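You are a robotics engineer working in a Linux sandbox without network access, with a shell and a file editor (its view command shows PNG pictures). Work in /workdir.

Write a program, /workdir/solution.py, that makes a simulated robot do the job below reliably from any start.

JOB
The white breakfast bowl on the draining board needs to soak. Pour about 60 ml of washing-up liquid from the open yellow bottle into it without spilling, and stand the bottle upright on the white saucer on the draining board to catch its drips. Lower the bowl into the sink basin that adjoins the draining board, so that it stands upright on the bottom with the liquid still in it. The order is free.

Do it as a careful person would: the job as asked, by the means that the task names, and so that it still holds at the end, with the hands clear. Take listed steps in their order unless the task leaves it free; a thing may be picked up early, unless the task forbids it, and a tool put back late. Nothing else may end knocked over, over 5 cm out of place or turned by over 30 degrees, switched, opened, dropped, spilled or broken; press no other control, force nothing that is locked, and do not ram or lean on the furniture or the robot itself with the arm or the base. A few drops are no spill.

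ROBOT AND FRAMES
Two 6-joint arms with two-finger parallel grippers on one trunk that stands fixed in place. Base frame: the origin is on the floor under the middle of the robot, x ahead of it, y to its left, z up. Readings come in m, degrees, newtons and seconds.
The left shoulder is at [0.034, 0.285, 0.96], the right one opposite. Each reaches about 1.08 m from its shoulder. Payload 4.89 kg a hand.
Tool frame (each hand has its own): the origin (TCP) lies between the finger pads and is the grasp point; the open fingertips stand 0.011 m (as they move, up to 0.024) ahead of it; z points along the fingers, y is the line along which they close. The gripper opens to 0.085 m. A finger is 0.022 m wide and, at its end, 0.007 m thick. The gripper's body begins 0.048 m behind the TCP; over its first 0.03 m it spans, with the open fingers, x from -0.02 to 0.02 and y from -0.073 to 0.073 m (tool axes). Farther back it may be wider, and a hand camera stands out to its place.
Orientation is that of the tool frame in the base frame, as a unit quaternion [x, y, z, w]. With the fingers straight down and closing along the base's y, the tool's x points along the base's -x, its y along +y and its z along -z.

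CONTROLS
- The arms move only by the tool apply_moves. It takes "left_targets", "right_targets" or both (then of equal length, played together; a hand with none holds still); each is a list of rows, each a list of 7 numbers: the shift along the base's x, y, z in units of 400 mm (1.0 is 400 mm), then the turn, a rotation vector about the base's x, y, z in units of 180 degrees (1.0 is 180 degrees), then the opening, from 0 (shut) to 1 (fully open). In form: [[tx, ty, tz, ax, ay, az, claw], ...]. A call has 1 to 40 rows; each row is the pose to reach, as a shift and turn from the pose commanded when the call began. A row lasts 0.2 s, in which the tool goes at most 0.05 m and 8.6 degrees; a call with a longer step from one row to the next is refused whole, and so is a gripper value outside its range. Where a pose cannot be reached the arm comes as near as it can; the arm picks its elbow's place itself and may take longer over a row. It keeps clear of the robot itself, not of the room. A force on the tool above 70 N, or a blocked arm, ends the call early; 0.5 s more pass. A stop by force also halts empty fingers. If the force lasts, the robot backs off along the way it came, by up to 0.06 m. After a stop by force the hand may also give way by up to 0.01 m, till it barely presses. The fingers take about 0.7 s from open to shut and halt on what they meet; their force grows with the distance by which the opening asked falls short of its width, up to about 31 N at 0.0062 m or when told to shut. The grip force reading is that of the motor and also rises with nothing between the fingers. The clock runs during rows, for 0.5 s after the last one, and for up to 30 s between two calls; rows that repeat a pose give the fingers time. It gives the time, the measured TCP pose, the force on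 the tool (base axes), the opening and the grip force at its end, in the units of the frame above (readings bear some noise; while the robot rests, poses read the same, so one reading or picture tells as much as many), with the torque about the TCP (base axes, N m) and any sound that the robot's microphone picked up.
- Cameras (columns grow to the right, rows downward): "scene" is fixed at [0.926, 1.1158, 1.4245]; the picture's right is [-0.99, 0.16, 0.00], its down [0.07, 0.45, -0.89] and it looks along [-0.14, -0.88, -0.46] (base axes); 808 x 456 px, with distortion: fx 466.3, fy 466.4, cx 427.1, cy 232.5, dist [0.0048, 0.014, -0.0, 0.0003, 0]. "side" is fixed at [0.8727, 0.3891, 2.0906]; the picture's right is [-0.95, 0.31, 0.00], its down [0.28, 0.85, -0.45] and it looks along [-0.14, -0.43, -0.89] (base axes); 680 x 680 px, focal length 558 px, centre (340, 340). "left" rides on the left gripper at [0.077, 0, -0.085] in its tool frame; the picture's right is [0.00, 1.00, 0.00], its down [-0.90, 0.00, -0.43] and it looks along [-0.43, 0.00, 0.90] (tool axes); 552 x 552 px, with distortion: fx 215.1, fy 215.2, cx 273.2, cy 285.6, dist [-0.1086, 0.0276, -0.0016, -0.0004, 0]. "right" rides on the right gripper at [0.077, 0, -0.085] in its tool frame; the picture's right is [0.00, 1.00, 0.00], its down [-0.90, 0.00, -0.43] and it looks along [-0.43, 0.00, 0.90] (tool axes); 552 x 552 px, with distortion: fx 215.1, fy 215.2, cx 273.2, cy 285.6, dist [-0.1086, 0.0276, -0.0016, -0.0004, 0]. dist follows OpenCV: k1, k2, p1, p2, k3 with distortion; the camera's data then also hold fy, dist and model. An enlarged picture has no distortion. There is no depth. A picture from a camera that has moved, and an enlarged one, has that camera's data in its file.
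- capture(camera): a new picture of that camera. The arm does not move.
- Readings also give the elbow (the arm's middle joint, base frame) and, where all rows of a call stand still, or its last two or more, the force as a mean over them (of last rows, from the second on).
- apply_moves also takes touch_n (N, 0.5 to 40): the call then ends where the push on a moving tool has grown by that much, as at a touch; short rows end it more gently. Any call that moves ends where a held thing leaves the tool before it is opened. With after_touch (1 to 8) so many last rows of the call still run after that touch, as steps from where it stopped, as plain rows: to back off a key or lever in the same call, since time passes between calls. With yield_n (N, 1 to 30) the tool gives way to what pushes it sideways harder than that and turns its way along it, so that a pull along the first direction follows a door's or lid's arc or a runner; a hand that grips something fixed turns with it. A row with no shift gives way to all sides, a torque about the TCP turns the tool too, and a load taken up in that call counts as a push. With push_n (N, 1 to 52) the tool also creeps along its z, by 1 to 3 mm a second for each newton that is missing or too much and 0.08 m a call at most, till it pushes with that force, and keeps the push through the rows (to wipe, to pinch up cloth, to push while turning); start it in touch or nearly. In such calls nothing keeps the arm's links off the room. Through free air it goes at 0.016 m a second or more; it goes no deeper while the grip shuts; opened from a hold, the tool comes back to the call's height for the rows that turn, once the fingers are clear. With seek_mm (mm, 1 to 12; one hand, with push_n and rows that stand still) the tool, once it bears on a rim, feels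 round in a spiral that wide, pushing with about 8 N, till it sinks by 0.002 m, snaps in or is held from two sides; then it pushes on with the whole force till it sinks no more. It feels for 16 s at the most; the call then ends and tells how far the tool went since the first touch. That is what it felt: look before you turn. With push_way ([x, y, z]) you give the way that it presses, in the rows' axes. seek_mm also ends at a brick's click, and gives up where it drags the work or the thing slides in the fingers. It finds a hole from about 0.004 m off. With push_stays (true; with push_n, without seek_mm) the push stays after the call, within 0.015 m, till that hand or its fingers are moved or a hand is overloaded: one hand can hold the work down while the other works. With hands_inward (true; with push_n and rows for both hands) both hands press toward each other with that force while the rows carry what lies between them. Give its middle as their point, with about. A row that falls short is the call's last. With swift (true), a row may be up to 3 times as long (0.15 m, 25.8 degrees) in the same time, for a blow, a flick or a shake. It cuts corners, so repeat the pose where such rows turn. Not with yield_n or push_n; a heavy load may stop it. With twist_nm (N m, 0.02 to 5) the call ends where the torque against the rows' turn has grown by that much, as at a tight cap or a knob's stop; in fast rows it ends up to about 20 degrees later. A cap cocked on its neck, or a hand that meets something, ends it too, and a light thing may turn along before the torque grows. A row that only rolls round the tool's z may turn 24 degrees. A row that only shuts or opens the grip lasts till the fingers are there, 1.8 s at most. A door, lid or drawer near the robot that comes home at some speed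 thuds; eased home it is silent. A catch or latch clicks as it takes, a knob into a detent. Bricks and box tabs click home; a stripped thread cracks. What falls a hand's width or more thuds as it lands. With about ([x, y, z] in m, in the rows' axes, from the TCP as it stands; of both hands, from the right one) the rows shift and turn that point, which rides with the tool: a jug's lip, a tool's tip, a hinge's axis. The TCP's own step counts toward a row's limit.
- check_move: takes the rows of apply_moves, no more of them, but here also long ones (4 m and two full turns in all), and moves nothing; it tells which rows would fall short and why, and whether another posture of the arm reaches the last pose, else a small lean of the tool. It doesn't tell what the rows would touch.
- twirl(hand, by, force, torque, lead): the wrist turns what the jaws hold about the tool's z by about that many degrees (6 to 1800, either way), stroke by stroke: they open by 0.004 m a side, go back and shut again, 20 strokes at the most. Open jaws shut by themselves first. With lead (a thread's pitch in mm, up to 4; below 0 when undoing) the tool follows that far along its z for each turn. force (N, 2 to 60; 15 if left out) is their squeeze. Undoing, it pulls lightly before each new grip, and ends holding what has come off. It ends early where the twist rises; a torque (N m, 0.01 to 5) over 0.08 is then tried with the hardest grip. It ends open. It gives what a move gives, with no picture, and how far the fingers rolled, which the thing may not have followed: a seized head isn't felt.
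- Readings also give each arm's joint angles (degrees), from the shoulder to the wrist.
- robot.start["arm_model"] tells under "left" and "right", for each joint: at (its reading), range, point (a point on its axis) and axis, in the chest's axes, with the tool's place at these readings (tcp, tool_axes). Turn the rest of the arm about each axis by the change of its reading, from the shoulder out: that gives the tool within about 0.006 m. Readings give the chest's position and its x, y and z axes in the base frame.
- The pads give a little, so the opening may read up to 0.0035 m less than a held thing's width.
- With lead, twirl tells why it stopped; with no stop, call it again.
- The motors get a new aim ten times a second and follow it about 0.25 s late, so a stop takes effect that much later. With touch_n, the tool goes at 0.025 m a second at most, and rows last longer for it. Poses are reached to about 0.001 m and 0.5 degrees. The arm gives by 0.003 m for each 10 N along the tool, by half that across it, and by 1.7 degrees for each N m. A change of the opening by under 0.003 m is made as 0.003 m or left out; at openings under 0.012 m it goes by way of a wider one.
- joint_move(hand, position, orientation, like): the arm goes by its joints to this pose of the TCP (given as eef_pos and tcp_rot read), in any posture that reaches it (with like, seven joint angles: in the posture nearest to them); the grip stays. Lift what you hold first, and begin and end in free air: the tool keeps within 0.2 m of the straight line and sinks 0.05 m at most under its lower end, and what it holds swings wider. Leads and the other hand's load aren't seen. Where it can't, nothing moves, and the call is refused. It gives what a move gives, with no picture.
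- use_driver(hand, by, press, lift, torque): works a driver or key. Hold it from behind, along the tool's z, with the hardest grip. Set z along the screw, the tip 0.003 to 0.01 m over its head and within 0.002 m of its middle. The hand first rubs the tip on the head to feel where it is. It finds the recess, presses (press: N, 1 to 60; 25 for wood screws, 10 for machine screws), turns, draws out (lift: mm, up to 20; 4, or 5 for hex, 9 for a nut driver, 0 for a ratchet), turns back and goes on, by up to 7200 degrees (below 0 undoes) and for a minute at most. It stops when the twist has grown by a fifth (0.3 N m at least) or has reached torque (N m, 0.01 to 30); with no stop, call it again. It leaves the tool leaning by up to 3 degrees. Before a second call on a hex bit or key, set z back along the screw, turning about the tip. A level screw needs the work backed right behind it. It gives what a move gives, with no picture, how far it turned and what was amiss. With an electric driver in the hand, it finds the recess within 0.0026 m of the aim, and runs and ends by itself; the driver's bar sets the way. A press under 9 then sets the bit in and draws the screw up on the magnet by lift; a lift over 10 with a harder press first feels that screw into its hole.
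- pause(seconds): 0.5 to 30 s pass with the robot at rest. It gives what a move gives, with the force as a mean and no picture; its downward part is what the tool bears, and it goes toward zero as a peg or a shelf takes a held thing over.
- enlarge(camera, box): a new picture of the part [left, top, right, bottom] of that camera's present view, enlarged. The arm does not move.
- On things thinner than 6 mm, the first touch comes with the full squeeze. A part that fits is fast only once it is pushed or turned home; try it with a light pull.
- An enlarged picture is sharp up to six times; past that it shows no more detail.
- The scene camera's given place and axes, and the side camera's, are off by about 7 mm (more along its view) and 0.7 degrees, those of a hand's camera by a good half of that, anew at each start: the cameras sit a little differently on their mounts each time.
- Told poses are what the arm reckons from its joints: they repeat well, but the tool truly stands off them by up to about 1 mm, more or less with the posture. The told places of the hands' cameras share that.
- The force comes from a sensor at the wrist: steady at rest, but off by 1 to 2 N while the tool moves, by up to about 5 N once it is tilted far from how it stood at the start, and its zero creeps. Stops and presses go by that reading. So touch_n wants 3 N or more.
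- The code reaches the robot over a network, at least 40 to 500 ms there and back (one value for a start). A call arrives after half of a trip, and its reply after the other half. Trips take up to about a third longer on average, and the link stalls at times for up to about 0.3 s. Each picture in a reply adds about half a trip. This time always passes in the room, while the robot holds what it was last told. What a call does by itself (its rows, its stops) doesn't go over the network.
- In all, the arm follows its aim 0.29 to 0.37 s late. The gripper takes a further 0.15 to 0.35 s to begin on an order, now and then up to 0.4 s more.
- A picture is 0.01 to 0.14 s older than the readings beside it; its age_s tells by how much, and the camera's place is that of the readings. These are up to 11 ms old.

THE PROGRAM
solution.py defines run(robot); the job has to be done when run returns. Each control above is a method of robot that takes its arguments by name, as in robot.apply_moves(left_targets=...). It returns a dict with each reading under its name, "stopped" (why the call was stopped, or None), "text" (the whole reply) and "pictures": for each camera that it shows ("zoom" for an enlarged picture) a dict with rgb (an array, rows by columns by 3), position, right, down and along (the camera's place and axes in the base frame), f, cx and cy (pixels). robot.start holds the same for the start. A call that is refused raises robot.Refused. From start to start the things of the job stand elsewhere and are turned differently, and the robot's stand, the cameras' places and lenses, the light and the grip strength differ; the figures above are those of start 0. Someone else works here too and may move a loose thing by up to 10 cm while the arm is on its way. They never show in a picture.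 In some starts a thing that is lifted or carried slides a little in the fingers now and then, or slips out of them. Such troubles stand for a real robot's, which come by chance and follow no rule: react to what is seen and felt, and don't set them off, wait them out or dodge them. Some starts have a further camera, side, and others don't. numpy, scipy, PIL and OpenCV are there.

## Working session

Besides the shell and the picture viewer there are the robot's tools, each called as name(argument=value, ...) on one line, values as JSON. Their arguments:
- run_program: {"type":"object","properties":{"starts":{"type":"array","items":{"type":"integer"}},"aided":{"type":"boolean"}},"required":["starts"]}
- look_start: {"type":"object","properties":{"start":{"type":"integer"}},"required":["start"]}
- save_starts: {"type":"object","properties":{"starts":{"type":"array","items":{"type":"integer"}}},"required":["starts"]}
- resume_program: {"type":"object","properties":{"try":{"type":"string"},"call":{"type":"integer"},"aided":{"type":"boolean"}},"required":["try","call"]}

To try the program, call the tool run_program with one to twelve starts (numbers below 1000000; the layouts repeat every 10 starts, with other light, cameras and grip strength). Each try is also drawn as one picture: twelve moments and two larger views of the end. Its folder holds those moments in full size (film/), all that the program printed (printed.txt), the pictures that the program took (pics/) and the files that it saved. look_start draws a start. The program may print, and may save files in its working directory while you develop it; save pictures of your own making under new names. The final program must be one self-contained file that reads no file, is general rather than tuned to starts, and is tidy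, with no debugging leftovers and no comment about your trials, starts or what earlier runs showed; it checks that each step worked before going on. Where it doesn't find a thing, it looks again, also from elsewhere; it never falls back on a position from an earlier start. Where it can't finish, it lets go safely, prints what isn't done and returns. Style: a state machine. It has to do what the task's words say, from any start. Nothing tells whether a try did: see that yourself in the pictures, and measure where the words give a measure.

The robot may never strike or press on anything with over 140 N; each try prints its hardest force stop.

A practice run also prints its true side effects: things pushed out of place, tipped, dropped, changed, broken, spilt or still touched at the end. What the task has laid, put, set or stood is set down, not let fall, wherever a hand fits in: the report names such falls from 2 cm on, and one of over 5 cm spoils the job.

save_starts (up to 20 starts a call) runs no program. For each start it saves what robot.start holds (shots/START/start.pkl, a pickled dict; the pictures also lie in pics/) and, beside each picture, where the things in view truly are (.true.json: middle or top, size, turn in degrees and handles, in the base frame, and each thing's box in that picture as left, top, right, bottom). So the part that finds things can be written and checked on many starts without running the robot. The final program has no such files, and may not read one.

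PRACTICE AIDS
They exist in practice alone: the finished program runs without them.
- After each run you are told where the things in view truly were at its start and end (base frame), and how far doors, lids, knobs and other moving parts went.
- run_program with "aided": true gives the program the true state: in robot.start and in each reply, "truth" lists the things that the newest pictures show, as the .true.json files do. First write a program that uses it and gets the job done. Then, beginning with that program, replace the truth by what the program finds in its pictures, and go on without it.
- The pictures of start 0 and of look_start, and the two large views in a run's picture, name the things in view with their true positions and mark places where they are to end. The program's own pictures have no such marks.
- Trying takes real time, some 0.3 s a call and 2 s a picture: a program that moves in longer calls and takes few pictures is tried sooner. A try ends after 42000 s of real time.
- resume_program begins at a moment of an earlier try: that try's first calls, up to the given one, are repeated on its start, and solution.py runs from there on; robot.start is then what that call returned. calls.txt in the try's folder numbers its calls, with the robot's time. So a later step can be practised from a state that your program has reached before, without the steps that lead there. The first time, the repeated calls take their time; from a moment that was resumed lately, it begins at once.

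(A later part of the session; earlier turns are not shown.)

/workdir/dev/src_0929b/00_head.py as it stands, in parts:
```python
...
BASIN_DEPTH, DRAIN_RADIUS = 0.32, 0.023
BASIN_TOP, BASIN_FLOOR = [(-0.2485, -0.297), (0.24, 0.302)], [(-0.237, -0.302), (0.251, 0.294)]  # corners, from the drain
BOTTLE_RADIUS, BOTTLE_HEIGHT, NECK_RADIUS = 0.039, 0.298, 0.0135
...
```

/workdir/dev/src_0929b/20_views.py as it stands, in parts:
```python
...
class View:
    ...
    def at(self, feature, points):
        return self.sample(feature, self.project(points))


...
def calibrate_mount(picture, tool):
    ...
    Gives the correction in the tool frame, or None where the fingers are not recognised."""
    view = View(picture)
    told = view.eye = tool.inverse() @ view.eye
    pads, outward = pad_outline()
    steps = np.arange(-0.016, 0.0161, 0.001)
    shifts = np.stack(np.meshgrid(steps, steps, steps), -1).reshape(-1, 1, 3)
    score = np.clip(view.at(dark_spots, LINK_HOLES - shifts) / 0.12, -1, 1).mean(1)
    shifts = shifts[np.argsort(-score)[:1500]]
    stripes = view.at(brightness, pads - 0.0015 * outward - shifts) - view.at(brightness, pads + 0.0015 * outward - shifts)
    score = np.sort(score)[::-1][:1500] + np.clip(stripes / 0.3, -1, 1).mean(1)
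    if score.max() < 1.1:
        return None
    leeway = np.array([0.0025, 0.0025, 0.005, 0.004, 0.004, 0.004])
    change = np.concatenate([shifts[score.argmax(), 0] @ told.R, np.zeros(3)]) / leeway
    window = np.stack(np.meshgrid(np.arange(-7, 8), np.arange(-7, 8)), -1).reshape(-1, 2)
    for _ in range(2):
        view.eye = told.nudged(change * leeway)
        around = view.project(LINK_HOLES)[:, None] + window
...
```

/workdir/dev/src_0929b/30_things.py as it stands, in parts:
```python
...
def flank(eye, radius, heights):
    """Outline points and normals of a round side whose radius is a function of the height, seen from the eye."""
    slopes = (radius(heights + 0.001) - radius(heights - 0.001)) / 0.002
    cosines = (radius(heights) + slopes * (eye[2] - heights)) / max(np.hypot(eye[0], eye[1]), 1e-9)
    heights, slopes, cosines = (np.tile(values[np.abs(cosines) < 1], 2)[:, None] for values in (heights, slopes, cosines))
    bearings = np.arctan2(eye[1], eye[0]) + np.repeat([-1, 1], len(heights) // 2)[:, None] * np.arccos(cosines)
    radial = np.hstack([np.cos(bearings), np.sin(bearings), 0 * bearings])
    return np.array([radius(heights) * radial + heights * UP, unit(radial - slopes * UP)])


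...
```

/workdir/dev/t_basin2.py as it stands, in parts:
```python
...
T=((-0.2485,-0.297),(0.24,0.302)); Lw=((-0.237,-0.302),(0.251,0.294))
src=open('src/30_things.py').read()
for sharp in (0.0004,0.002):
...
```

```bash
cd /workdir && sed -n 720,1120p solution.py
```

```text
def bottle_grip(bottle):
    """The tool pose round the bottle's body. The fingers point up by 2 degrees at most, to keep the wrist high."""
    point = bottle.carry(GRIP_HEIGHT * UP)
    ahead = level(point - RIGHT_BASE)
    axes = axes_from(ahead + (np.radians(2) - max(0.0, bottle.axis @ ahead)) * UP, bottle.axis)
    return Pose(point - 0.005 * axes[:, 2], axes)


def bottle_hold(tool, bottle):
    """The bottle's pose in the tool frame, where the pads centre it; its x axis lies along the fingers."""
    seen = tool.inverse() @ bottle
    axis = unit(seen.axis * [1, 0, 1])
    return Pose(seen.carry(GRIP_HEIGHT * UP) * [1, 0, 1] - GRIP_HEIGHT * axis, axes_from(axis, [0, 0, 1]))


def pitch_in_hand(hold):
    """Degrees by which the held bottle's top leans toward the fingertips."""
    return float(np.degrees(np.arcsin(hold.axis[2])))


def bowl_grip(bowl):
    """The tool pose astride the bowl's wall, on the side that faces the left arm."""
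    return Pose(bowl.p, axes_from(bowl.axis, level(LEFT_BASE - bowl.p))) @ RIM_GRIP.hold.inverse()


def pouring_pose(bowl, tilt):
    """The bottle beside the bowl, tilted about its middle toward it, as low as its foot and the hand allow."""
    axes = turn([-1, 0, 0], tilt)
    rise, reach = axes[2, 2], axes[1, 2]
    rim = bowl.carry(BOWL_HEIGHT * UP)
    over_foot = BOTTLE_HEIGHT * rise + BOTTLE_RADIUS * reach
    height = max(rim[2] + 0.055, CARRY_HEIGHT + over_foot, HAND_HEIGHT + (BOTTLE_HEIGHT - GRIP_HEIGHT) * rise)
    mouth = np.array([rim[0], rim[1] - 0.012 - (BOTTLE_HEIGHT - GRIP_HEIGHT) * (1 - reach), height])
    return Pose(mouth - BOTTLE_HEIGHT * axes[:, 2], axes)


# ---------------------------------------------------------------- the job

class Job:
    """The state machine. Each state does one step, checks it and names the next state."""

    def __init__(self, robot):
        self.left, self.right = Arm(robot, "left"), Arm(robot, "right")
        self.bottle, self.bowl = Thing("bottle", BOTTLE), Thing("bowl", BOWL)
        self.saucer, self.basin = Thing("saucer", SAUCER), Thing("basin", BASIN)
        self.prepared = self.poured = self.stood = self.lowered = self.sunk = False
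        self.aside = SIDESTEPS[0]
        self.sidesteps = itertools.cycle(SIDESTEPS)
        self.weight = 0.0  # the bottle's heaviest reading; while it slides in the fingers it reads light
        self.brink = BRINK_RANGE[0]
        self.amount = 0.0

    def next_step(self):
        if not self.stood:
            if not self.right.load:
                return self.take_bottle
            return self.stand_bottle if self.poured else self.aim_bottle
        return self.inspect if self.lowered else self.take_bowl

    # ---- looking round

    def prepare(self):
        """Turn the right hand level, its camera on top."""
        self.right.move(WRIST_DOWN)
        self.right.swing(WRIST_LEVEL, WRIST_UNDERSLUNG)
        self.prepared = True
        return self.survey

    def look_from(self, lookout):
        place, target, top = lookout
        return self.left.look_from(place + self.aside, target, top)

    def survey(self):
        """Find the basin and what stands on the draining board; each time from other places."""
        self.aside = next(self.sidesteps)
        if not self.right.load:
            self.right.move(RIGHT_LOOKOUT.shifted(self.aside))
        over_basin, over_board = self.look_from(BASIN_LOOKOUT), self.look_from(BOARD_LOOKOUT)
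        if self.basin.pose is None:
            self.basin.find([over_basin], BASIN_AREA)
        if not self.right.load:
            self.bottle.find([over_board, self.right.look()], BOARD_AREA)
        if not (self.stood and self.on_saucer()):
            self.stood = False
            self.saucer.find([over_board, over_basin], BOARD_AREA)
            self.stood = self.poured and self.on_saucer()
        if not self.lowered:
            self.bowl.find([over_board, over_basin], BOARD_AREA)
        return self.next_step()

    # ---- the bottle

    def take_bottle(self):
        """Close in on the bottle by stages, looking at each, then grip, lift and weigh it."""
        hand = self.right
        room = apart(self.bottle.pose.p, RIGHT_BASE) - NEAREST_REACH
        for distance in np.minimum([0.2, 0.13, 0.09, 0.06, 0.03], room):
            hand.move(bottle_grip(self.bottle.pose) @ standing_at([0.2 * distance, 0, -distance]),
                      speed=0.15 if distance > 0.1 else 0.05)
            self.bottle.confirm([hand.look(), self.left.look()])
        hand.move(bottle_grip(self.bottle.pose), speed=0.04)
        hand.shut()
        if not self.holds_bottle():
            raise Setback("the fingers missed the bottle")
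        hand.take(self.bottle, bottle_hold(hand.pose, self.bottle.pose))
        home = hand.home = self.bottle.pose
        hand.carry(home.shifted(0.02 * UP), upright(home.p, CARRY_HEIGHT, home.R[:, 0]), speed=0.04, spin=8)
        self.weight = max(self.weight, hand.weigh())
        self.check_bottle_hold(self.left.look())
        return self.next_step()

    def holds_bottle(self):
        return abs(self.right.opening - 2 * BOTTLE_RADIUS + 0.004) < 0.006

    def see_bottle_hold(self, side_view):
        """See how the bottle now sits in the fingers; tells whether that is still a good grip."""
        hand = self.right
        fit = fit_in_hand(BOTTLE, BODY_GRIP, [hand.look(), side_view], hand.pose, self.bottle.pose)
        if not (self.holds_bottle() and fit.sound):
            raise Setback("the bottle is not to be seen in the hand")
        hand.take(self.bottle, bottle_hold(hand.pose, fit.pose))
        ahead, _, height = hand.hold.inverse().p
        return abs(ahead) < 0.014 and abs(height - GRIP_HEIGHT) < 0.025 and abs(pitch_in_hand(hand.hold)) < 9

    def check_bottle_hold(self, side_view):
        if not self.see_bottle_hold(side_view):
            raise Setback("the bottle has slid too far in the fingers")

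    def carry_bottle(self, goal):
        """Past the bowl and low over the board, stopping as soon as the bottle's foot touches anything."""
        self.right.carry(*route(self.bottle.pose, goal, self.bowl.pose.p, PASSING), speed=0.05, touch_n=TOUCH)

    def tilt_to(self, tilt):
        tilts = np.linspace(lean(self.bottle.pose), tilt, 20)[1:]
        self.right.carry(*(pouring_pose(self.bowl.pose, t) for t in tilts))

    def aim_bottle(self):
        """Carry the bottle to the bowl's side and tilt it till its mouth is over the bowl, short of running."""
        self.bowl.confirm([self.left.look()])
        self.carry_bottle(pouring_pose(self.bowl.pose, 0))
        self.check_bottle_hold(self.left.look())
        self.weight = max(self.weight, self.right.weigh())
        if self.weight < LEAST_WEIGHT:
            raise Setback("the bottle weighs too little to pour from")
        middle = self.bowl.pose.carry(BOWL_HEIGHT / 2 * UP)
        self.bowl.confirm([self.left.look_from(middle + GAUGE_LOOKOUT, middle, [0, -1, 0])])
        self.tilt_to(self.next_dip()[1] - DIP_DEPTH)
        self.gauge()
        return self.pour if self.amount < ENOUGH else self.end_pouring

    def gauge(self):
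        """Between two dips: check the bottle's seat and the bowl's place, and measure the liquid."""
        view = self.left.look()
        self.check_bottle_hold(view)
        self.amount = measure_bowl(self.left, self.bowl, view)

    def next_dip(self):
        """The dose to go for next, and the tilt that should give it."""
        dose = min(LARGEST_DOSE, (WANTED - self.amount) / 3 + 2)
        return dose, brimming_tilt(self.weight) + self.brink + self.amount / BRINK_RATE + dose / DOSE_RATE

    def pour(self):
        """Dip the bottle's mouth for a moment, then measure what came out and learn from it.

        A dip is a single call, so that no delay of the link can draw it out."""
        (dose, peak), start, before = self.next_dip(), lean(self.bottle.pose), self.amount
        tilts = np.r_[start + (peak - start) * DIP_RISE, peak - DIP_DEPTH * DIP_RETURN]
        self.right.play([self.right.tool_for(pouring_pose(self.bowl.pose, tilt)) for tilt in tilts])
        self.right.rest(1.5)
        self.gauge()
        self.brink += LEARNING * (dose - max(0.0, self.amount - before)) / DOSE_RATE
        if self.amount >= ENOUGH:
            return self.end_pouring
        if self.brink > BRINK_RANGE[1]:
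            print("pour: too little is seen to come out of the bottle")
            return self.give_up
        return self.pour

    def end_pouring(self):
        self.poured = True
        self.tilt_to(0)
        return self.stand_bottle

    def saucer_spot(self):
        """The bottle's pose on the saucer; leaning a little and short of the middle where the reach ends."""
        hand, floor = self.right, self.saucer.pose.carry(SAUCER_FLOOR * UP)
        ahead = level(floor - RIGHT_BASE)
        for short in np.arange(0, 0.021, 0.004):
            slant = turn(np.cross(ahead, UP), min(500 * short, 3, 4 - pitch_in_hand(hand.hold)))
            spot = Pose(floor - short * ahead, slant @ axes_from(UP, ahead))
            if hand.reaches(hand.tool_for(spot.shifted(0.015 * UP + 0.002 * ahead))):
                return spot
        raise Setback("the saucer is out of reach")

    def stand_bottle(self):
        """Carry the bottle to the saucer, set it down by touch and draw the hand back."""
        hand, middle = self.right, self.saucer.pose.p
        place = np.array([middle[0] - 0.2, max(middle[1] + 0.25, self.bowl.pose.p[1] + 0.15), 1.15])
        self.saucer.confirm([self.left.look_from(place, middle + 0.07 * UP, UP)])
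        spot = self.saucer_spot()
        self.carry_bottle(Pose(np.r_[spot.p[:2], CARRY_HEIGHT] - 0.03 * level(spot.p - RIGHT_BASE), spot.R))
        for _ in range(2):
            view = self.left.look()
            self.saucer.confirm([view])
            self.check_bottle_hold(view)
            spot = self.saucer_spot()
            hand.carry(spot.shifted(0.015 * UP), speed=0.04)
        self.saucer.confirm([self.left.look()])
        hand.touch_down(spot.p[2])
        self.see_bottle_hold(self.left.look())
        if self.bottle.pose.p[2] > spot.p[2] + 0.006:
            raise Setback("the bottle does not come down on the saucer's floor")
        self.leave_bottle()
        self.check_bottle_stands([hand.look(), self.left.look()])
        hand.move(RIGHT_PARKED)
        return self.next_step()

    def leave_bottle(self):
        """Open the right hand and draw it back along its fingers."""
        hand = self.right
        hand.let_go(1.0)
        room = np.clip(apart(hand.pose.p, RIGHT_BASE) - NEAREST_REACH, 0.0, 0.18)
        hand.move(hand.pose.shifted(room * (0.15 * UP - level(hand.pose.axis))), speed=0.08)

    def on_saucer(self):
        centred = apart(self.bottle.pose.p, self.saucer.pose.p) < SAUCER_RADIUS - BOTTLE_RADIUS
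        return centred and lean(self.bottle.pose) < 5 and not self.right.load

    def check_bottle_stands(self, views):
        self.stood = False
        self.bottle.confirm(views)
        if not self.on_saucer():
            raise Setback("the bottle does not stand upright on the saucer")
        self.stood = True

    # ---- the bowl

    def take_bowl(self):
        """Close in on the bowl's rim by stages, looking at each, then pinch its wall, lift and weigh it."""
        hand = self.left
        for distance in (0.16, 0.1, 0.065, 0.04):
            far = distance > 0.1
            hand.claw = 1.0 if far else RIM_CLAW
            hand.move(bowl_grip(self.bowl.pose) @ standing_at([0, 0, -distance]), speed=0.15 if far else 0.05)
            self.bowl.confirm([hand.look()])
        hand.move(bowl_grip(self.bowl.pose), speed=0.04)
        hand.shut()
        if not self.holds_bowl():
            raise Setback("the fingers missed the bowl")
        hand.take(self.bowl, RIM_GRIP.hold)
        home = hand.home = self.bowl.pose
        hand.carry(upright(home.p, BOWL_CARRY_HEIGHT, home.R[:, 0]), speed=0.04)
        if hand.weigh() < LEAST_WEIGHT:
            raise Setback("the bowl has not come up with the hand")
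        self.check_bowl_hold()
        return self.carry_bowl

    def holds_bowl(self):
        return 0.0015 < self.left.opening < 0.015

    def check_bowl_hold(self):
        fit = fit_in_hand(BOWL, RIM_GRIP, [self.left.look()], self.left.pose, self.bowl.pose)
        if not (self.holds_bowl() and fit.sound):
            raise Setback("the bowl does not sit in the hand as it should")

    def over_basin(self):
        return self.bowl.pose.p[1] > self.basin.pose.p[1] + BASIN_TOP[0][1] + BOWL_RADIUS

    def basin_entry(self, ahead):
        return upright(self.basin.pose.p + BASIN_SPOT + BASIN_DEPTH * BASIN_SLANT, BOWL_CARRY_HEIGHT, ahead)

    def carry_bowl(self):
        """Carry the bowl over the basin and turn the hand round to the side on which it can go down."""
        over = self.basin_entry(self.bowl.pose.R[:, 0])
        self.left.carry(*route(self.bowl.pose, over, self.bottle.pose.p, PASSING), speed=0.05, touch_n=TOUCH)
        self.left.carry(self.basin_entry(heading(BASIN_SIDE)))
        self.check_bowl_hold()
        return self.lower_bowl

    def lower_bowl(self):
        """Set the bowl on the basin's bottom by touch and take the hand out."""
        hand, spot = self.left, self.basin.pose.p + BASIN_SPOT
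        hand.carry(upright(spot, spot[2] + RIM_SLIDE + 0.005, heading(BASIN_SIDE)), speed=0.08)
        self.check_bowl_hold()
        hand.touch_down(spot[2])
        if self.bowl.pose.p[2] > spot[2] + RIM_SLIDE:
            raise Setback("the bowl does not come down to the basin's bottom")
        self.lowered = True
        self.leave_bowl()
        return self.inspect

    def leave_bowl(self):
        """Open the left hand, draw it off the wall along its fingers, raise it and turn it to the arm's own side."""
        hand = self.left
        hand.let_go(RIM_CLAW)
        hand.move(hand.pose @ standing_at([0, 0, -0.04]), speed=0.04)
        hand.move(hand.pose.shifted(max(0.0, HAND_HEIGHT - hand.pose.p[2]) * BASIN_SLANT))
        hand.claw = 1.0
        hand.move(Pose(hand.pose.p, bowl_grip(standing_at(hand.pose.p)).R))

    # ---- the end, and ways out of trouble

    def inspect(self):
        """See that the bowl stands in the basin with its liquid, and that the bottle is still on the saucer."""
        spot = self.basin.pose.p + BASIN_SPOT
        view = self.look_from((spot + BOTTOM_LOOKOUT, spot, [0, -1, 0]))
        self.bowl.find([view], (spot, (0.1, 0.1)))
        self.sunk = abs(measure_bowl(self.left, self.bowl, view) - self.amount) < TOLERANCE
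        self.check_bottle_stands([self.right.look(), self.look_from(BOARD_LOOKOUT)])
        return None

    def recover(self):
        """Bring the hands into a safe state, and look round again."""
        if not self.prepared:
            return self.prepare
        if self.right.load and self.holds_bottle():
            return self.secure_bottle
        self.leave_bottle()
        if self.left.load:
            self.lowered = not self.holds_bowl() and self.over_basin()
            if self.holds_bowl():
                if self.over_basin():
                    return self.carry_bowl if self.bowl.pose.p[2] > COUNTER_HEIGHT else self.lower_bowl
                self.set_bowl_back()
        if self.left.claw < 1:
            self.leave_bowl()
        return self.survey

    def secure_bottle(self):
        """See how the bottle is held and right it; if it has slid far, set it back so as to take it anew."""
        self.aside = next(self.sidesteps)
        good = self.see_bottle_hold(self.look_from(BOARD_LOOKOUT))
        self.right_bottle()
        if not good:
            self.set_bottle_back()
        return self.survey

    def right_bottle(self):
        """Hold the bottle clear of the board, and as upright as it goes without the wrist coming down too far."""
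        hand = self.right
        excess = max(0.0, pitch_in_hand(hand.hold) - 10)
        hand.take(self.bottle, Pose(hand.hold.p, turn([0, 1, 0], excess) @ hand.hold.R))
        if abs(hand.pose.R[2, 1]) > 0.25:
            self.tilt_to(0)
        nearer = np.clip(apart(hand.pose.p, RIGHT_BASE) - 1.0, 0.0, 0.03) * level(hand.pose.p - RIGHT_BASE)
        lifted = self.bottle.pose.shifted((CARRY_HEIGHT - self.bottle.pose.p[2]) * UP - nearer)
        hand.carry(lifted, upright(lifted.carry(GRIP_HEIGHT * UP), CARRY_HEIGHT, lifted.R[:, 0]), speed=0.05, spin=12)

    def give_up(self):
        """Set back what is held, and take the hands away."""
        if self.right.load and self.holds_bottle():
            self.right_bottle()
            self.set_bottle_back()
        if self.left.load and self.holds_bowl():
            self.set_bowl_back()
        if self.left.claw < 1:
            self.leave_bowl()
        return None

    def set_bottle_back(self):
        self.set_back(self.right, self.bowl, 0.015)
        self.leave_bottle()

    def set_bowl_back(self):
        bowl = self.bowl
        if bowl.pose.p[2] < COUNTER_HEIGHT:
            self.left.carry(self.basin_entry(bowl.pose.R[:, 0]))
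        self.left.carry(upright(bowl.pose.p, COUNTER_HEIGHT + RIM_SLIDE + 0.01, bowl.pose.R[:, 0]), speed=0.04)
        self.set_back(self.left, self.bottle, RIM_SLIDE)

    def set_back(self, hand, obstacle, slack):
        """Carry the held thing back to where it was taken from, and lower it till it stands."""
        thing, home = hand.load, hand.home
        hand.carry(*route(thing.pose, upright(home.p, thing.pose.p[2], home.R[:, 0]), obstacle.pose.p, PASSING))
        hand.touch_down(home.p[2])
        if thing.pose.p[2] > home.p[2] + slack:
            raise Setback(f"the {thing.name} finds no footing, so the hand keeps hold of it")

    def report(self):
        measured = f"about {WANTED:.0f} ml poured into the bowl ({self.amount:.0f} ml measured)"
        for done, what in ((self.poured and abs(self.amount - WANTED) < TOLERANCE, measured),
                           (self.stood, "bottle stood upright on the saucer"),
                           (self.sunk, "bowl stood upright in the basin with its liquid")):
            print("done:" if done else "NOT DONE:", what)


def run(robot):
    job = Job(robot)
    state, setbacks = job.prepare, 0
    while state:
        try:
            state = state()
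        except (Setback, robot.Refused) as trouble:
            print(f"{state.__name__}: {trouble}")
            setbacks += 1
            if state == job.give_up:
                break
            state = job.recover if setbacks < MOST_SETBACKS else job.give_up
    job.report()
```

```bash
cd /workdir && python - <<'E'
import ast,re
src=open('solution.py').read()
t=ast.parse(src)
names=set()
for n in ast.walk(t):
    if isinstance(n,(ast.FunctionDef,ast.ClassDef)): names.add(n.name)
    if isinstance(n,ast.Name) and isinstance(n.ctx,ast.Store): names.add(n.id)
    if isinstance(n,ast.Attribute) and isinstance(n.ctx,ast.Store): names.add(n.attr)
    if isinstance(n,ast.arg): names.add(n.arg)
    if isinstance(n,ast.alias): names.add((n.asname or n.name))
for nm in sorted(names):
    c=len(re.findall(r'\b'+re.escape(nm)+r'\b',src))
    if c<2: print('once:',nm)
for i,l in enumerate(src.splitlines(),1):
    if len(l)>120: print(i,len(l))
E
python -m pyflakes solution.py 2>&1 | head; grep -n "truth\|open(\|pickle" solution.py; ls runs | tail -5
```

```text
once: __matmul__
23 122
272 123
311 122
python3.13: No module named pyflakes
019_start91
019_start92
019_start93
019_start95
019_start98
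```

```bash
cd /workdir && python - <<'E'
import re
def sub(f,a,b):
    s=open(f).read(); assert a in s,(f,a); open(f,'w').write(s.replace(a,b))
sub('src/00_head.py',"BASIN_TOP, BASIN_FLOOR = [(-0.2485, -0.297), (0.24, 0.302)], [(-0.237, -0.302), (0.251, 0.294)]  # corners, from the drain",
"BASIN_TOP = [(-0.2485, -0.297), (0.24, 0.302)]  # opposite corners, from the drain\nBASIN_FLOOR = [(-0.237, -0.302), (0.251, 0.294)]")
sub('src/20_views.py',"    stripes = view.at(brightness, pads - 0.0015 * outward - shifts) - view.at(brightness, pads + 0.0015 * outward - shifts)\n",
"    step = 0.0015 * outward\n    stripes = view.at(brightness, pads - step - shifts) - view.at(brightness, pads + step - shifts)\n")
sub('src/30_things.py',"    heights, slopes, cosines = (np.tile(values[np.abs(cosines) < 1], 2)[:, None] for values in (heights, slopes, cosines))\n",
"    grazed = np.abs(cosines) < 1\n    heights, slopes, cosines = (np.tile(values[grazed], 2)[:, None] for values in (heights, slopes, cosines))\n")
E
dev/build.sh final; awk 'length>120' solution.py; python -c "import solution" ; cp -r src dev/src_0929c; cp solution.py dev/final_0929c.py
```

```text
1123 solution.py
```

run_program(starts=[100,101,102,103,104,105,106,107,108,109])

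```text
start 100: the program ran to its end; ended at 314 s after 170 calls; force stops 0; side effects: none; picture: runs/020_start100/film.png
truly, at the start (base frame, m): washing-up liquid bottle middle [0.928, -0.379, 1.03], turned 13.0 degrees; breakfast bowl middle [0.697, -0.044, 0.913], turned -72.0 degrees; saucer middle [0.983, -0.074, 0.888], turned -105.0 degrees; right sink bowl top [0.885, 0.365, 0.56], turned -90.0 degrees
truly, at the end (base frame, m): washing-up liquid bottle middle [0.985, -0.075, 1.037], turned 35.0 degrees; breakfast bowl middle [0.794, 0.292, 0.592], turned -179.0 degrees; saucer middle [0.983, -0.074, 0.888], turned -105.0 degrees; right sink bowl top [0.885, 0.365, 0.56], turned -90.0 degrees
truly, parts that move: sink tap spout turns from -75 (shut) to 75 (open) degrees: -24 at the start, -24 to -24 on the way, -24 at the end
aim_bottle: stopped in row 6 (right hand): the force on the tool changed by as much as was asked; the commanded pose now lies on the row's line, as far along as the tool got
aim_bottle: stopped in row 26 (right hand): the force on the tool changed by as much as was asked; the commanded pose now lies on the row's line, as far along as the tool got
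stand_bottle: stopped in row 24 (right hand): the force on the tool changed by as much as was asked; the commanded pose now lies on the row's line, as far along as the tool got
done: about 60 ml poured into the bowl (59 ml measured)
done: bottle stood upright on the saucer
done: bowl stood upright in the basin with its liquid

start 101: the program ran to its end; ended at 250 s after 124 calls; force stops 0; side effects: none; picture: runs/020_start101/film.png
truly, at the start (base frame, m): washing-up liquid bottle middle [0.701, -0.257, 1.03], turned 79.0 degrees; breakfast bowl middle [0.733, -0.097, 0.914], turned 25.0 degrees; saucer middle [0.999, -0.219, 0.89], turned 104.0 degrees; right sink bowl top [0.885, 0.365, 0.56], turned -90.0 degrees
truly, at the end (base frame, m): washing-up liquid bottle middle [0.992, -0.217, 1.038], turned 79.0 degrees; breakfast bowl middle [0.794, 0.298, 0.592], turned -77.0 degrees; saucer middle [0.999, -0.219, 0.89], turned 104.0 degrees; right sink bowl top [0.885, 0.365, 0.56], turned -90.0 degrees
done: about 60 ml poured into the bowl (59 ml measured)
done: bottle stood upright on the saucer
done: bowl stood upright in the basin with its liquid

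start 102: the program ran to its end; ended at 218 s after 129 calls; force stops 0; side effects: none; picture: runs/020_start102/film.png
truly, at the start (base frame, m): washing-up liquid bottle middle [0.791, -0.27, 1.029], turned -5.0 degrees; breakfast bowl middle [0.726, -0.137, 0.914], turned 4.0 degrees; saucer middle [0.942, -0.116, 0.888], turned -172.0 degrees; right sink bowl top [0.885, 0.365, 0.56], turned -90.0 degrees
truly, at the end (base frame, m): washing-up liquid bottle middle [0.943, -0.116, 1.037], turned 3.0 degrees; breakfast bowl middle [0.798, 0.297, 0.592], turned -92.0 degrees; saucer middle [0.942, -0.116, 0.888], turned -172.0 degrees; right sink bowl top [0.885, 0.365, 0.56], turned -90.0 degrees
done: about 60 ml poured into the bowl (59 ml measured)
done: bottle stood upright on the saucer
done: bowl stood upright in the basin with its liquid

start 103: the program ran to its end; ended at 264 s after 144 calls; force stops 0; side effects: none; picture: runs/020_start103/film.png
truly, at the start (base frame, m): washing-up liquid bottle middle [0.911, -0.429, 1.031], turned 170.0 degrees; breakfast bowl middle [0.724, -0.108, 0.914], turned -58.0 degrees; saucer middle [0.997, -0.202, 0.89], turned 82.0 degrees; right sink bowl top [0.885, 0.315, 0.56], turned -90.0 degrees
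truly, at the end (base frame, m): washing-up liquid bottle middle [0.992, -0.2, 1.038], turned 178.0 degrees; breakfast bowl middle [0.791, 0.242, 0.592], turned -158.0 degrees; saucer middle [0.997, -0.202, 0.89], turned 82.0 degrees; right sink bowl top [0.885, 0.315, 0.56], turned -90.0 degrees
truly, parts that move: sink tap spout turns from -75 (shut) to 75 (open) degrees: -24 at the start, -24 to -24 on the way, -24 at the end
stand_bottle: stopped in row 10 (right hand): the force on the tool changed by as much as was asked; the commanded pose now lies on the row's line, as far along as the tool got
carry_bowl: stopped in row 29 (left hand): the force on the tool changed by as much as was asked; the commanded pose now lies on the row's line, as far along as the tool got
done: about 60 ml poured into the bowl (58 ml measured)
done: bottle stood upright on the saucer
done: bowl stood upright in the basin with its liquid

start 104: the program ran to its end; ended at 225 s after 143 calls; force stops 0; side effects: none; picture: runs/020_start104/film.png
truly, at the start (base frame, m): washing-up liquid bottle middle [0.784, -0.221, 1.029], turned 53.0 degrees; breakfast bowl middle [0.787, -0.012, 0.912], turned -143.0 degrees; saucer middle [0.989, -0.165, 0.889], turned 53.0 degrees; right sink bowl top [0.885, 0.365, 0.56], turned -90.0 degrees
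truly, at the end (base frame, m): washing-up liquid bottle middle [0.984, -0.162, 1.038], turned 54.0 degrees; breakfast bowl middle [0.793, 0.296, 0.592], turned 106.0 degrees; saucer middle [0.989, -0.165, 0.889], turned 53.0 degrees; right sink bowl top [0.885, 0.365, 0.56], turned -90.0 degrees
done: about 60 ml poured into the bowl (61 ml measured)
done: bottle stood upright on the saucer
done: bowl stood upright in the basin with its liquid

start 105: the program ran to its end; ended at 221 s after 129 calls; force stops 0; side effects: none; picture: runs/020_start105/film.png
truly, at the start (base frame, m): washing-up liquid bottle middle [0.761, -0.262, 1.031], turned -53.0 degrees; breakfast bowl middle [0.683, -0.033, 0.912], turned -30.0 degrees; saucer middle [0.96, 0.036, 0.888], turned -125.0 degrees; right sink bowl top [0.885, 0.415, 0.56], turned -90.0 degrees
truly, at the end (base frame, m): washing-up liquid bottle middle [0.96, 0.037, 1.037], turned -40.0 degrees; breakfast bowl middle [0.797, 0.342, 0.592], turned -131.0 degrees; saucer middle [0.96, 0.036, 0.888], turned -125.0 degrees; right sink bowl top [0.885, 0.415, 0.56], turned -90.0 degrees
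done: about 60 ml poured into the bowl (60 ml measured)
done: bottle stood upright on the saucer
done: bowl stood upright in the basin with its liquid

start 106: the program ran to its end; ended at 276 s after 133 calls; force stops 0; side effects: none; picture: runs/020_start106/film.png
truly, at the start (base frame, m): washing-up liquid bottle middle [0.697, -0.335, 1.03], turned -38.0 degrees; breakfast bowl middle [0.739, -0.029, 0.914], turned 104.0 degrees; saucer middle [0.973, -0.075, 0.888], turned 63.0 degrees; right sink bowl top [0.885, 0.365, 0.56], turned -90.0 degrees
truly, at the end (base frame, m): washing-up liquid bottle middle [0.974, -0.073, 1.037], turned -25.0 degrees; breakfast bowl middle [0.796, 0.302, 0.592], turned -2.0 degrees; saucer middle [0.973, -0.075, 0.888], turned 63.0 degrees; right sink bowl top [0.885, 0.365, 0.56], turned -90.0 degrees
done: about 60 ml poured into the bowl (59 ml measured)
done: bottle stood upright on the saucer
done: bowl stood upright in the basin with its liquid

start 107: the program ran to its end; ended at 428 s after 234 calls; force stops 0; side effects: none; picture: runs/020_start107/film.png
truly, at the start (base frame, m): washing-up liquid bottle middle [0.783, -0.403, 1.029], turned 96.0 degrees; breakfast bowl middle [0.774, -0.119, 0.913], turned -141.0 degrees; saucer middle [1.009, -0.137, 0.89], turned -34.0 degrees; right sink bowl top [0.885, 0.365, 0.56], turned -90.0 degrees
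truly, at the end (base frame, m): washing-up liquid bottle middle [1.002, -0.133, 1.039], turned 121.0 degrees; breakfast bowl middle [0.797, 0.3, 0.592], turned 119.0 degrees; saucer middle [1.009, -0.137, 0.89], turned -34.0 degrees; right sink bowl top [0.885, 0.365, 0.56], turned -90.0 degrees
truly, parts that move: sink tap spout turns from -75 (shut) to 75 (open) degrees: -24 at the start, -24 to -24 on the way, -24 at the end
take_bottle: the bottle has slid too far in the fingers
pour: the bottle has slid too far in the fingers
stand_bottle: stopped in row 18 (right hand): the force on the tool changed by as much as was asked; the commanded pose now lies on the row's line, as far along as the tool got
done: about 60 ml poured into the bowl (60 ml measured)
done: bottle stood upright on the saucer
done: bowl stood upright in the basin with its liquid

start 108: the program ran to its end; ended at 329 s after 154 calls; force stops 0; side effects: none; picture: runs/020_start108/film.png
truly, at the start (base frame, m): washing-up liquid bottle middle [0.697, -0.326, 1.03], turned -161.0 degrees; breakfast bowl middle [0.761, -0.09, 0.914], turned 80.0 degrees; saucer middle [1.064, -0.105, 0.89], turned -50.0 degrees; right sink bowl top [0.885, 0.365, 0.56], turned -90.0 degrees
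truly, at the end (base frame, m): washing-up liquid bottle middle [1.072, -0.103, 1.038], turned -151.0 degrees; breakfast bowl middle [0.797, 0.298, 0.592], turned -13.0 degrees; saucer middle [1.064, -0.105, 0.89], turned -50.0 degrees; right sink bowl top [0.885, 0.365, 0.56], turned -90.0 degrees
truly, parts that move: sink tap spout turns from -75 (shut) to 75 (open) degrees: -24 at the start, -24 to -24 on the way, -24 at the end
aim_bottle: the bowl is not where it was
done: about 60 ml poured into the bowl (58 ml measured)
done: bottle stood upright on the saucer
done: bowl stood upright in the basin with its liquid

start 109: the program ran to its end; ended at 216 s after 130 calls; force stops 0; side effects: none; picture: runs/020_start109/film.png
truly, at the start (base frame, m): washing-up liquid bottle middle [0.761, -0.462, 1.031], turned -145.0 degrees; breakfast bowl middle [0.706, -0.264, 0.913], turned 115.0 degrees; saucer middle [0.954, -0.194, 0.888], turned 45.0 degrees; right sink bowl top [0.885, 0.315, 0.56], turned -90.0 degrees
truly, at the end (base frame, m): washing-up liquid bottle middle [0.955, -0.192, 1.037], turned -121.0 degrees; breakfast bowl middle [0.793, 0.245, 0.592], turned 23.0 degrees; saucer middle [0.954, -0.194, 0.888], turned 45.0 degrees; right sink bowl top [0.885, 0.315, 0.56], turned -90.0 degrees
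truly, parts that move: sink tap spout turns from -75 (shut) to 75 (open) degrees: -24 at the start, -24 to -24 on the way, -24 at the end
done: about 60 ml poured into the bowl (59 ml measured)
done: bottle stood upright on the saucer
done: bowl stood upright in the basin with its liquid
```

View /workdir/runs/020_start100/film.png

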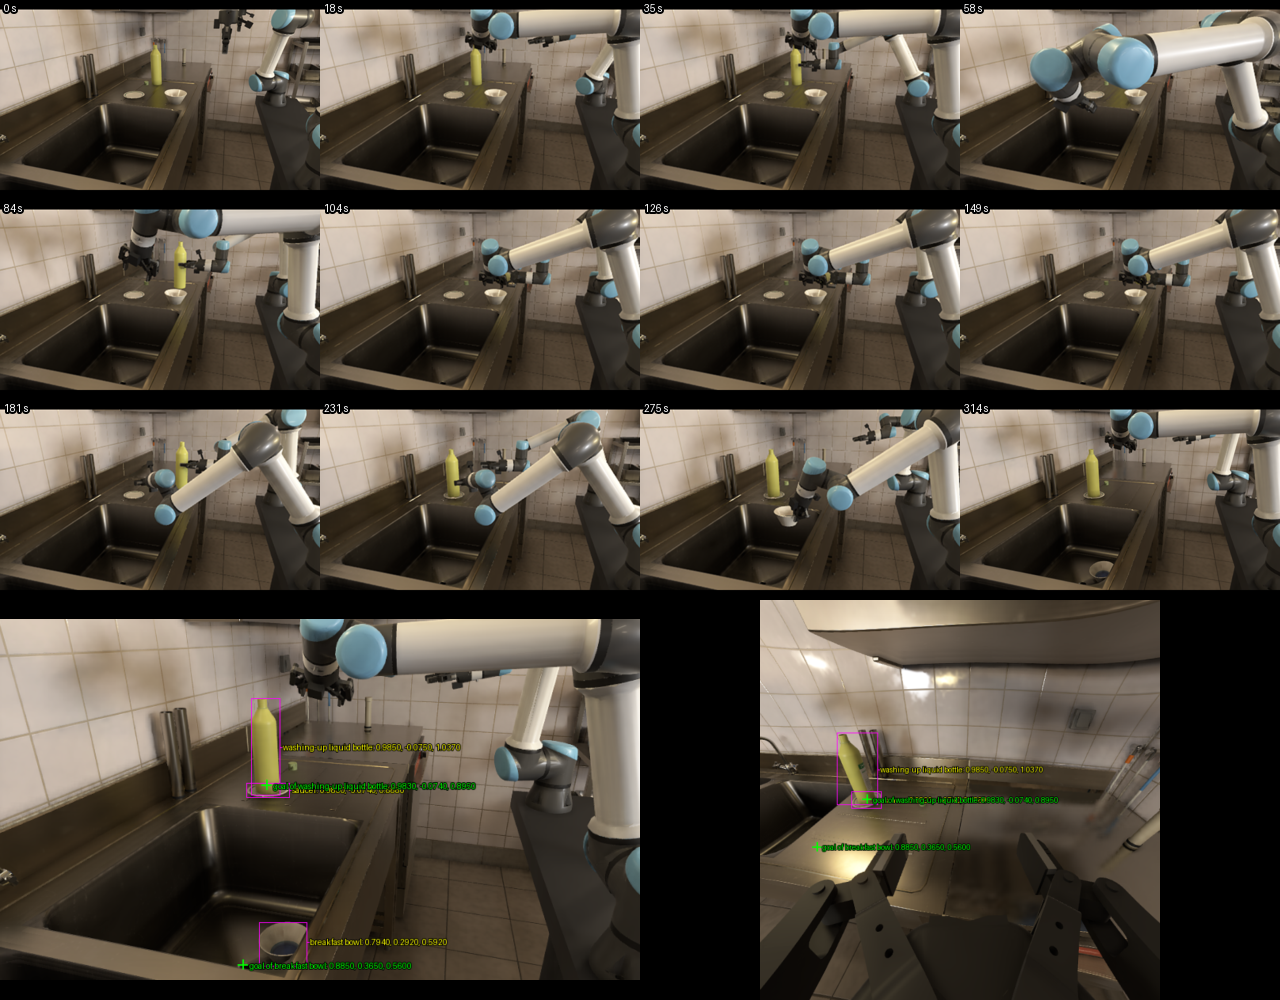

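View /workdir/runs/020_start107/film.png

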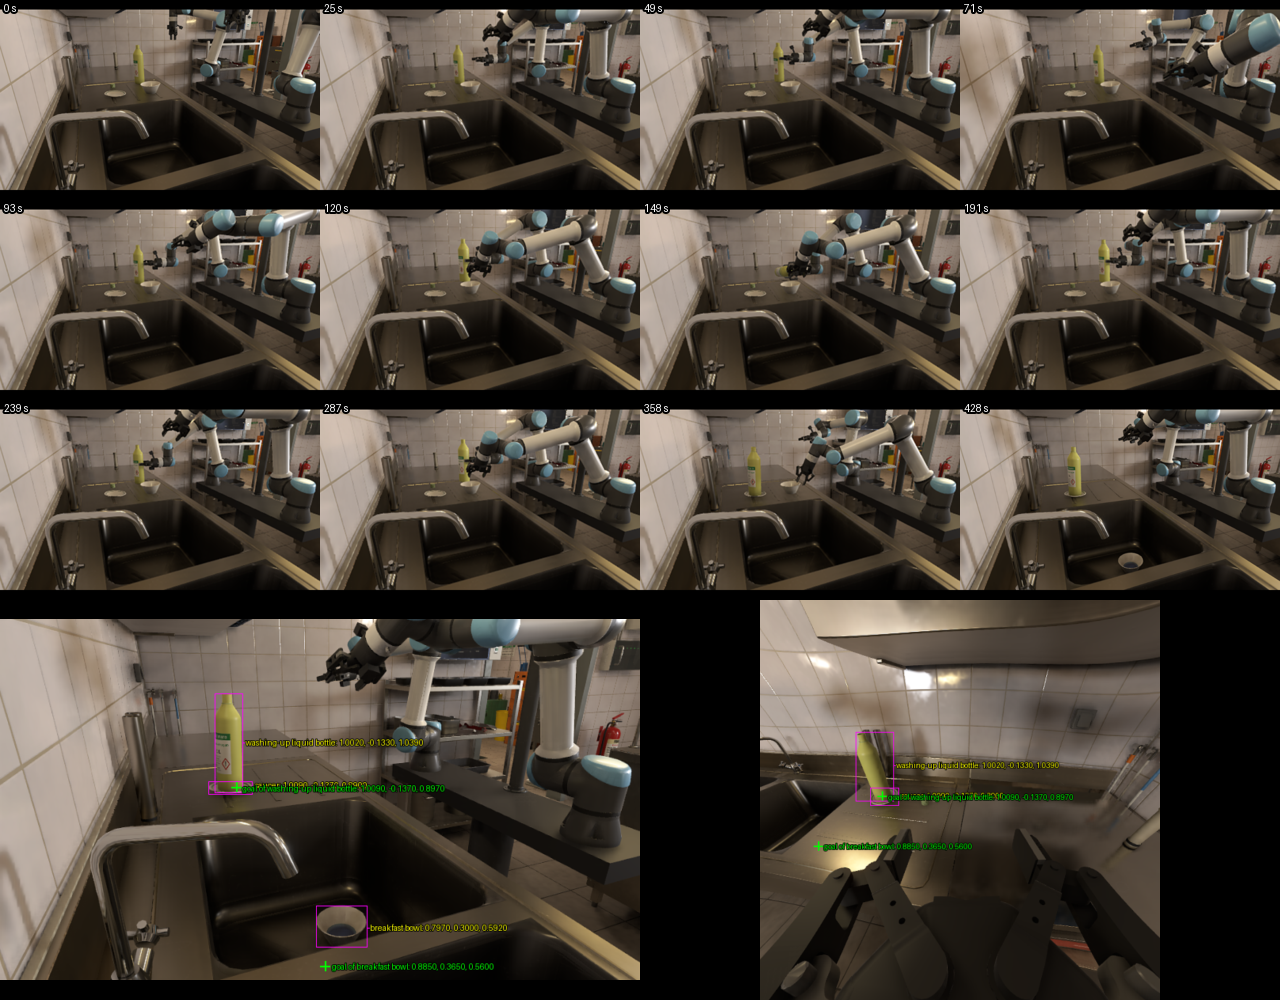

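```bash
cd /workdir; ls runs/020_start100 runs/020_start100/film; ls runs/020_start100/pics | tail -12; tail -12 runs/020_start100/calls.txt | cut -c1-200
```

```text
runs/020_start100:
calls.txt
film
film.png
pics
printed.txt
solution.py

runs/020_start100/film:
00_0s.png
01_18s.png
02_35s.png
03_58s.png
04_84s.png
05_104s.png
06_126s.png
07_149s.png
08_181s.png
09_231s.png
10_275s.png
11_314s.png
189_left.json
189_left.png
191_left.json
191_left.png
200_left.json
200_left.png
201_zoom.json
201_zoom.png
202_right.json
202_right.png
204_left.json
204_left.png
159 287.2 s capture
160 290.9 s apply_moves
161 293.0 s apply_moves
162 295.6 s apply_moves
163 299.3 s apply_moves
164 305.5 s apply_moves
165 308.0 s apply_moves
166 308.3 s capture
167 308.8 s enlarge
168 309.2 s capture
169 313.3 s apply_moves
170 313.5 s capture
```

```bash
cd /workdir && cat > dev/ends.py <<'E'
import sys,glob
from PIL import Image, ImageDraw
run=sys.argv[1]
dirs=sorted(glob.glob(f'runs/{run}_start*'))
W,H=260,260
cols=6
rows=(len(dirs)+cols-1)//cols
sheet=Image.new('RGB',(cols*W,rows*H*2))
for i,d in enumerate(dirs):
    z=sorted(glob.glob(d+'/pics/*_zoom.png'))[-1]
    l=sorted(glob.glob(d+'/pics/*_left.png'))[-1]
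    x,y=(i%cols)*W,(i//cols)*H*2
    sheet.paste(Image.open(z).convert('RGB').resize((W,H)),(x,y))
    im=Image.open(l).convert('RGB').crop((110,50,450,390))
    sheet.paste(im.resize((W,H)),(x,y+H))
    ImageDraw.Draw(sheet).text((x+4,y+4),d.split('start')[1],fill=(255,255,0))
sheet.save(f'dev/ends_{run}.png')
E
python dev/ends.py 020
```

```text
(no output)
```

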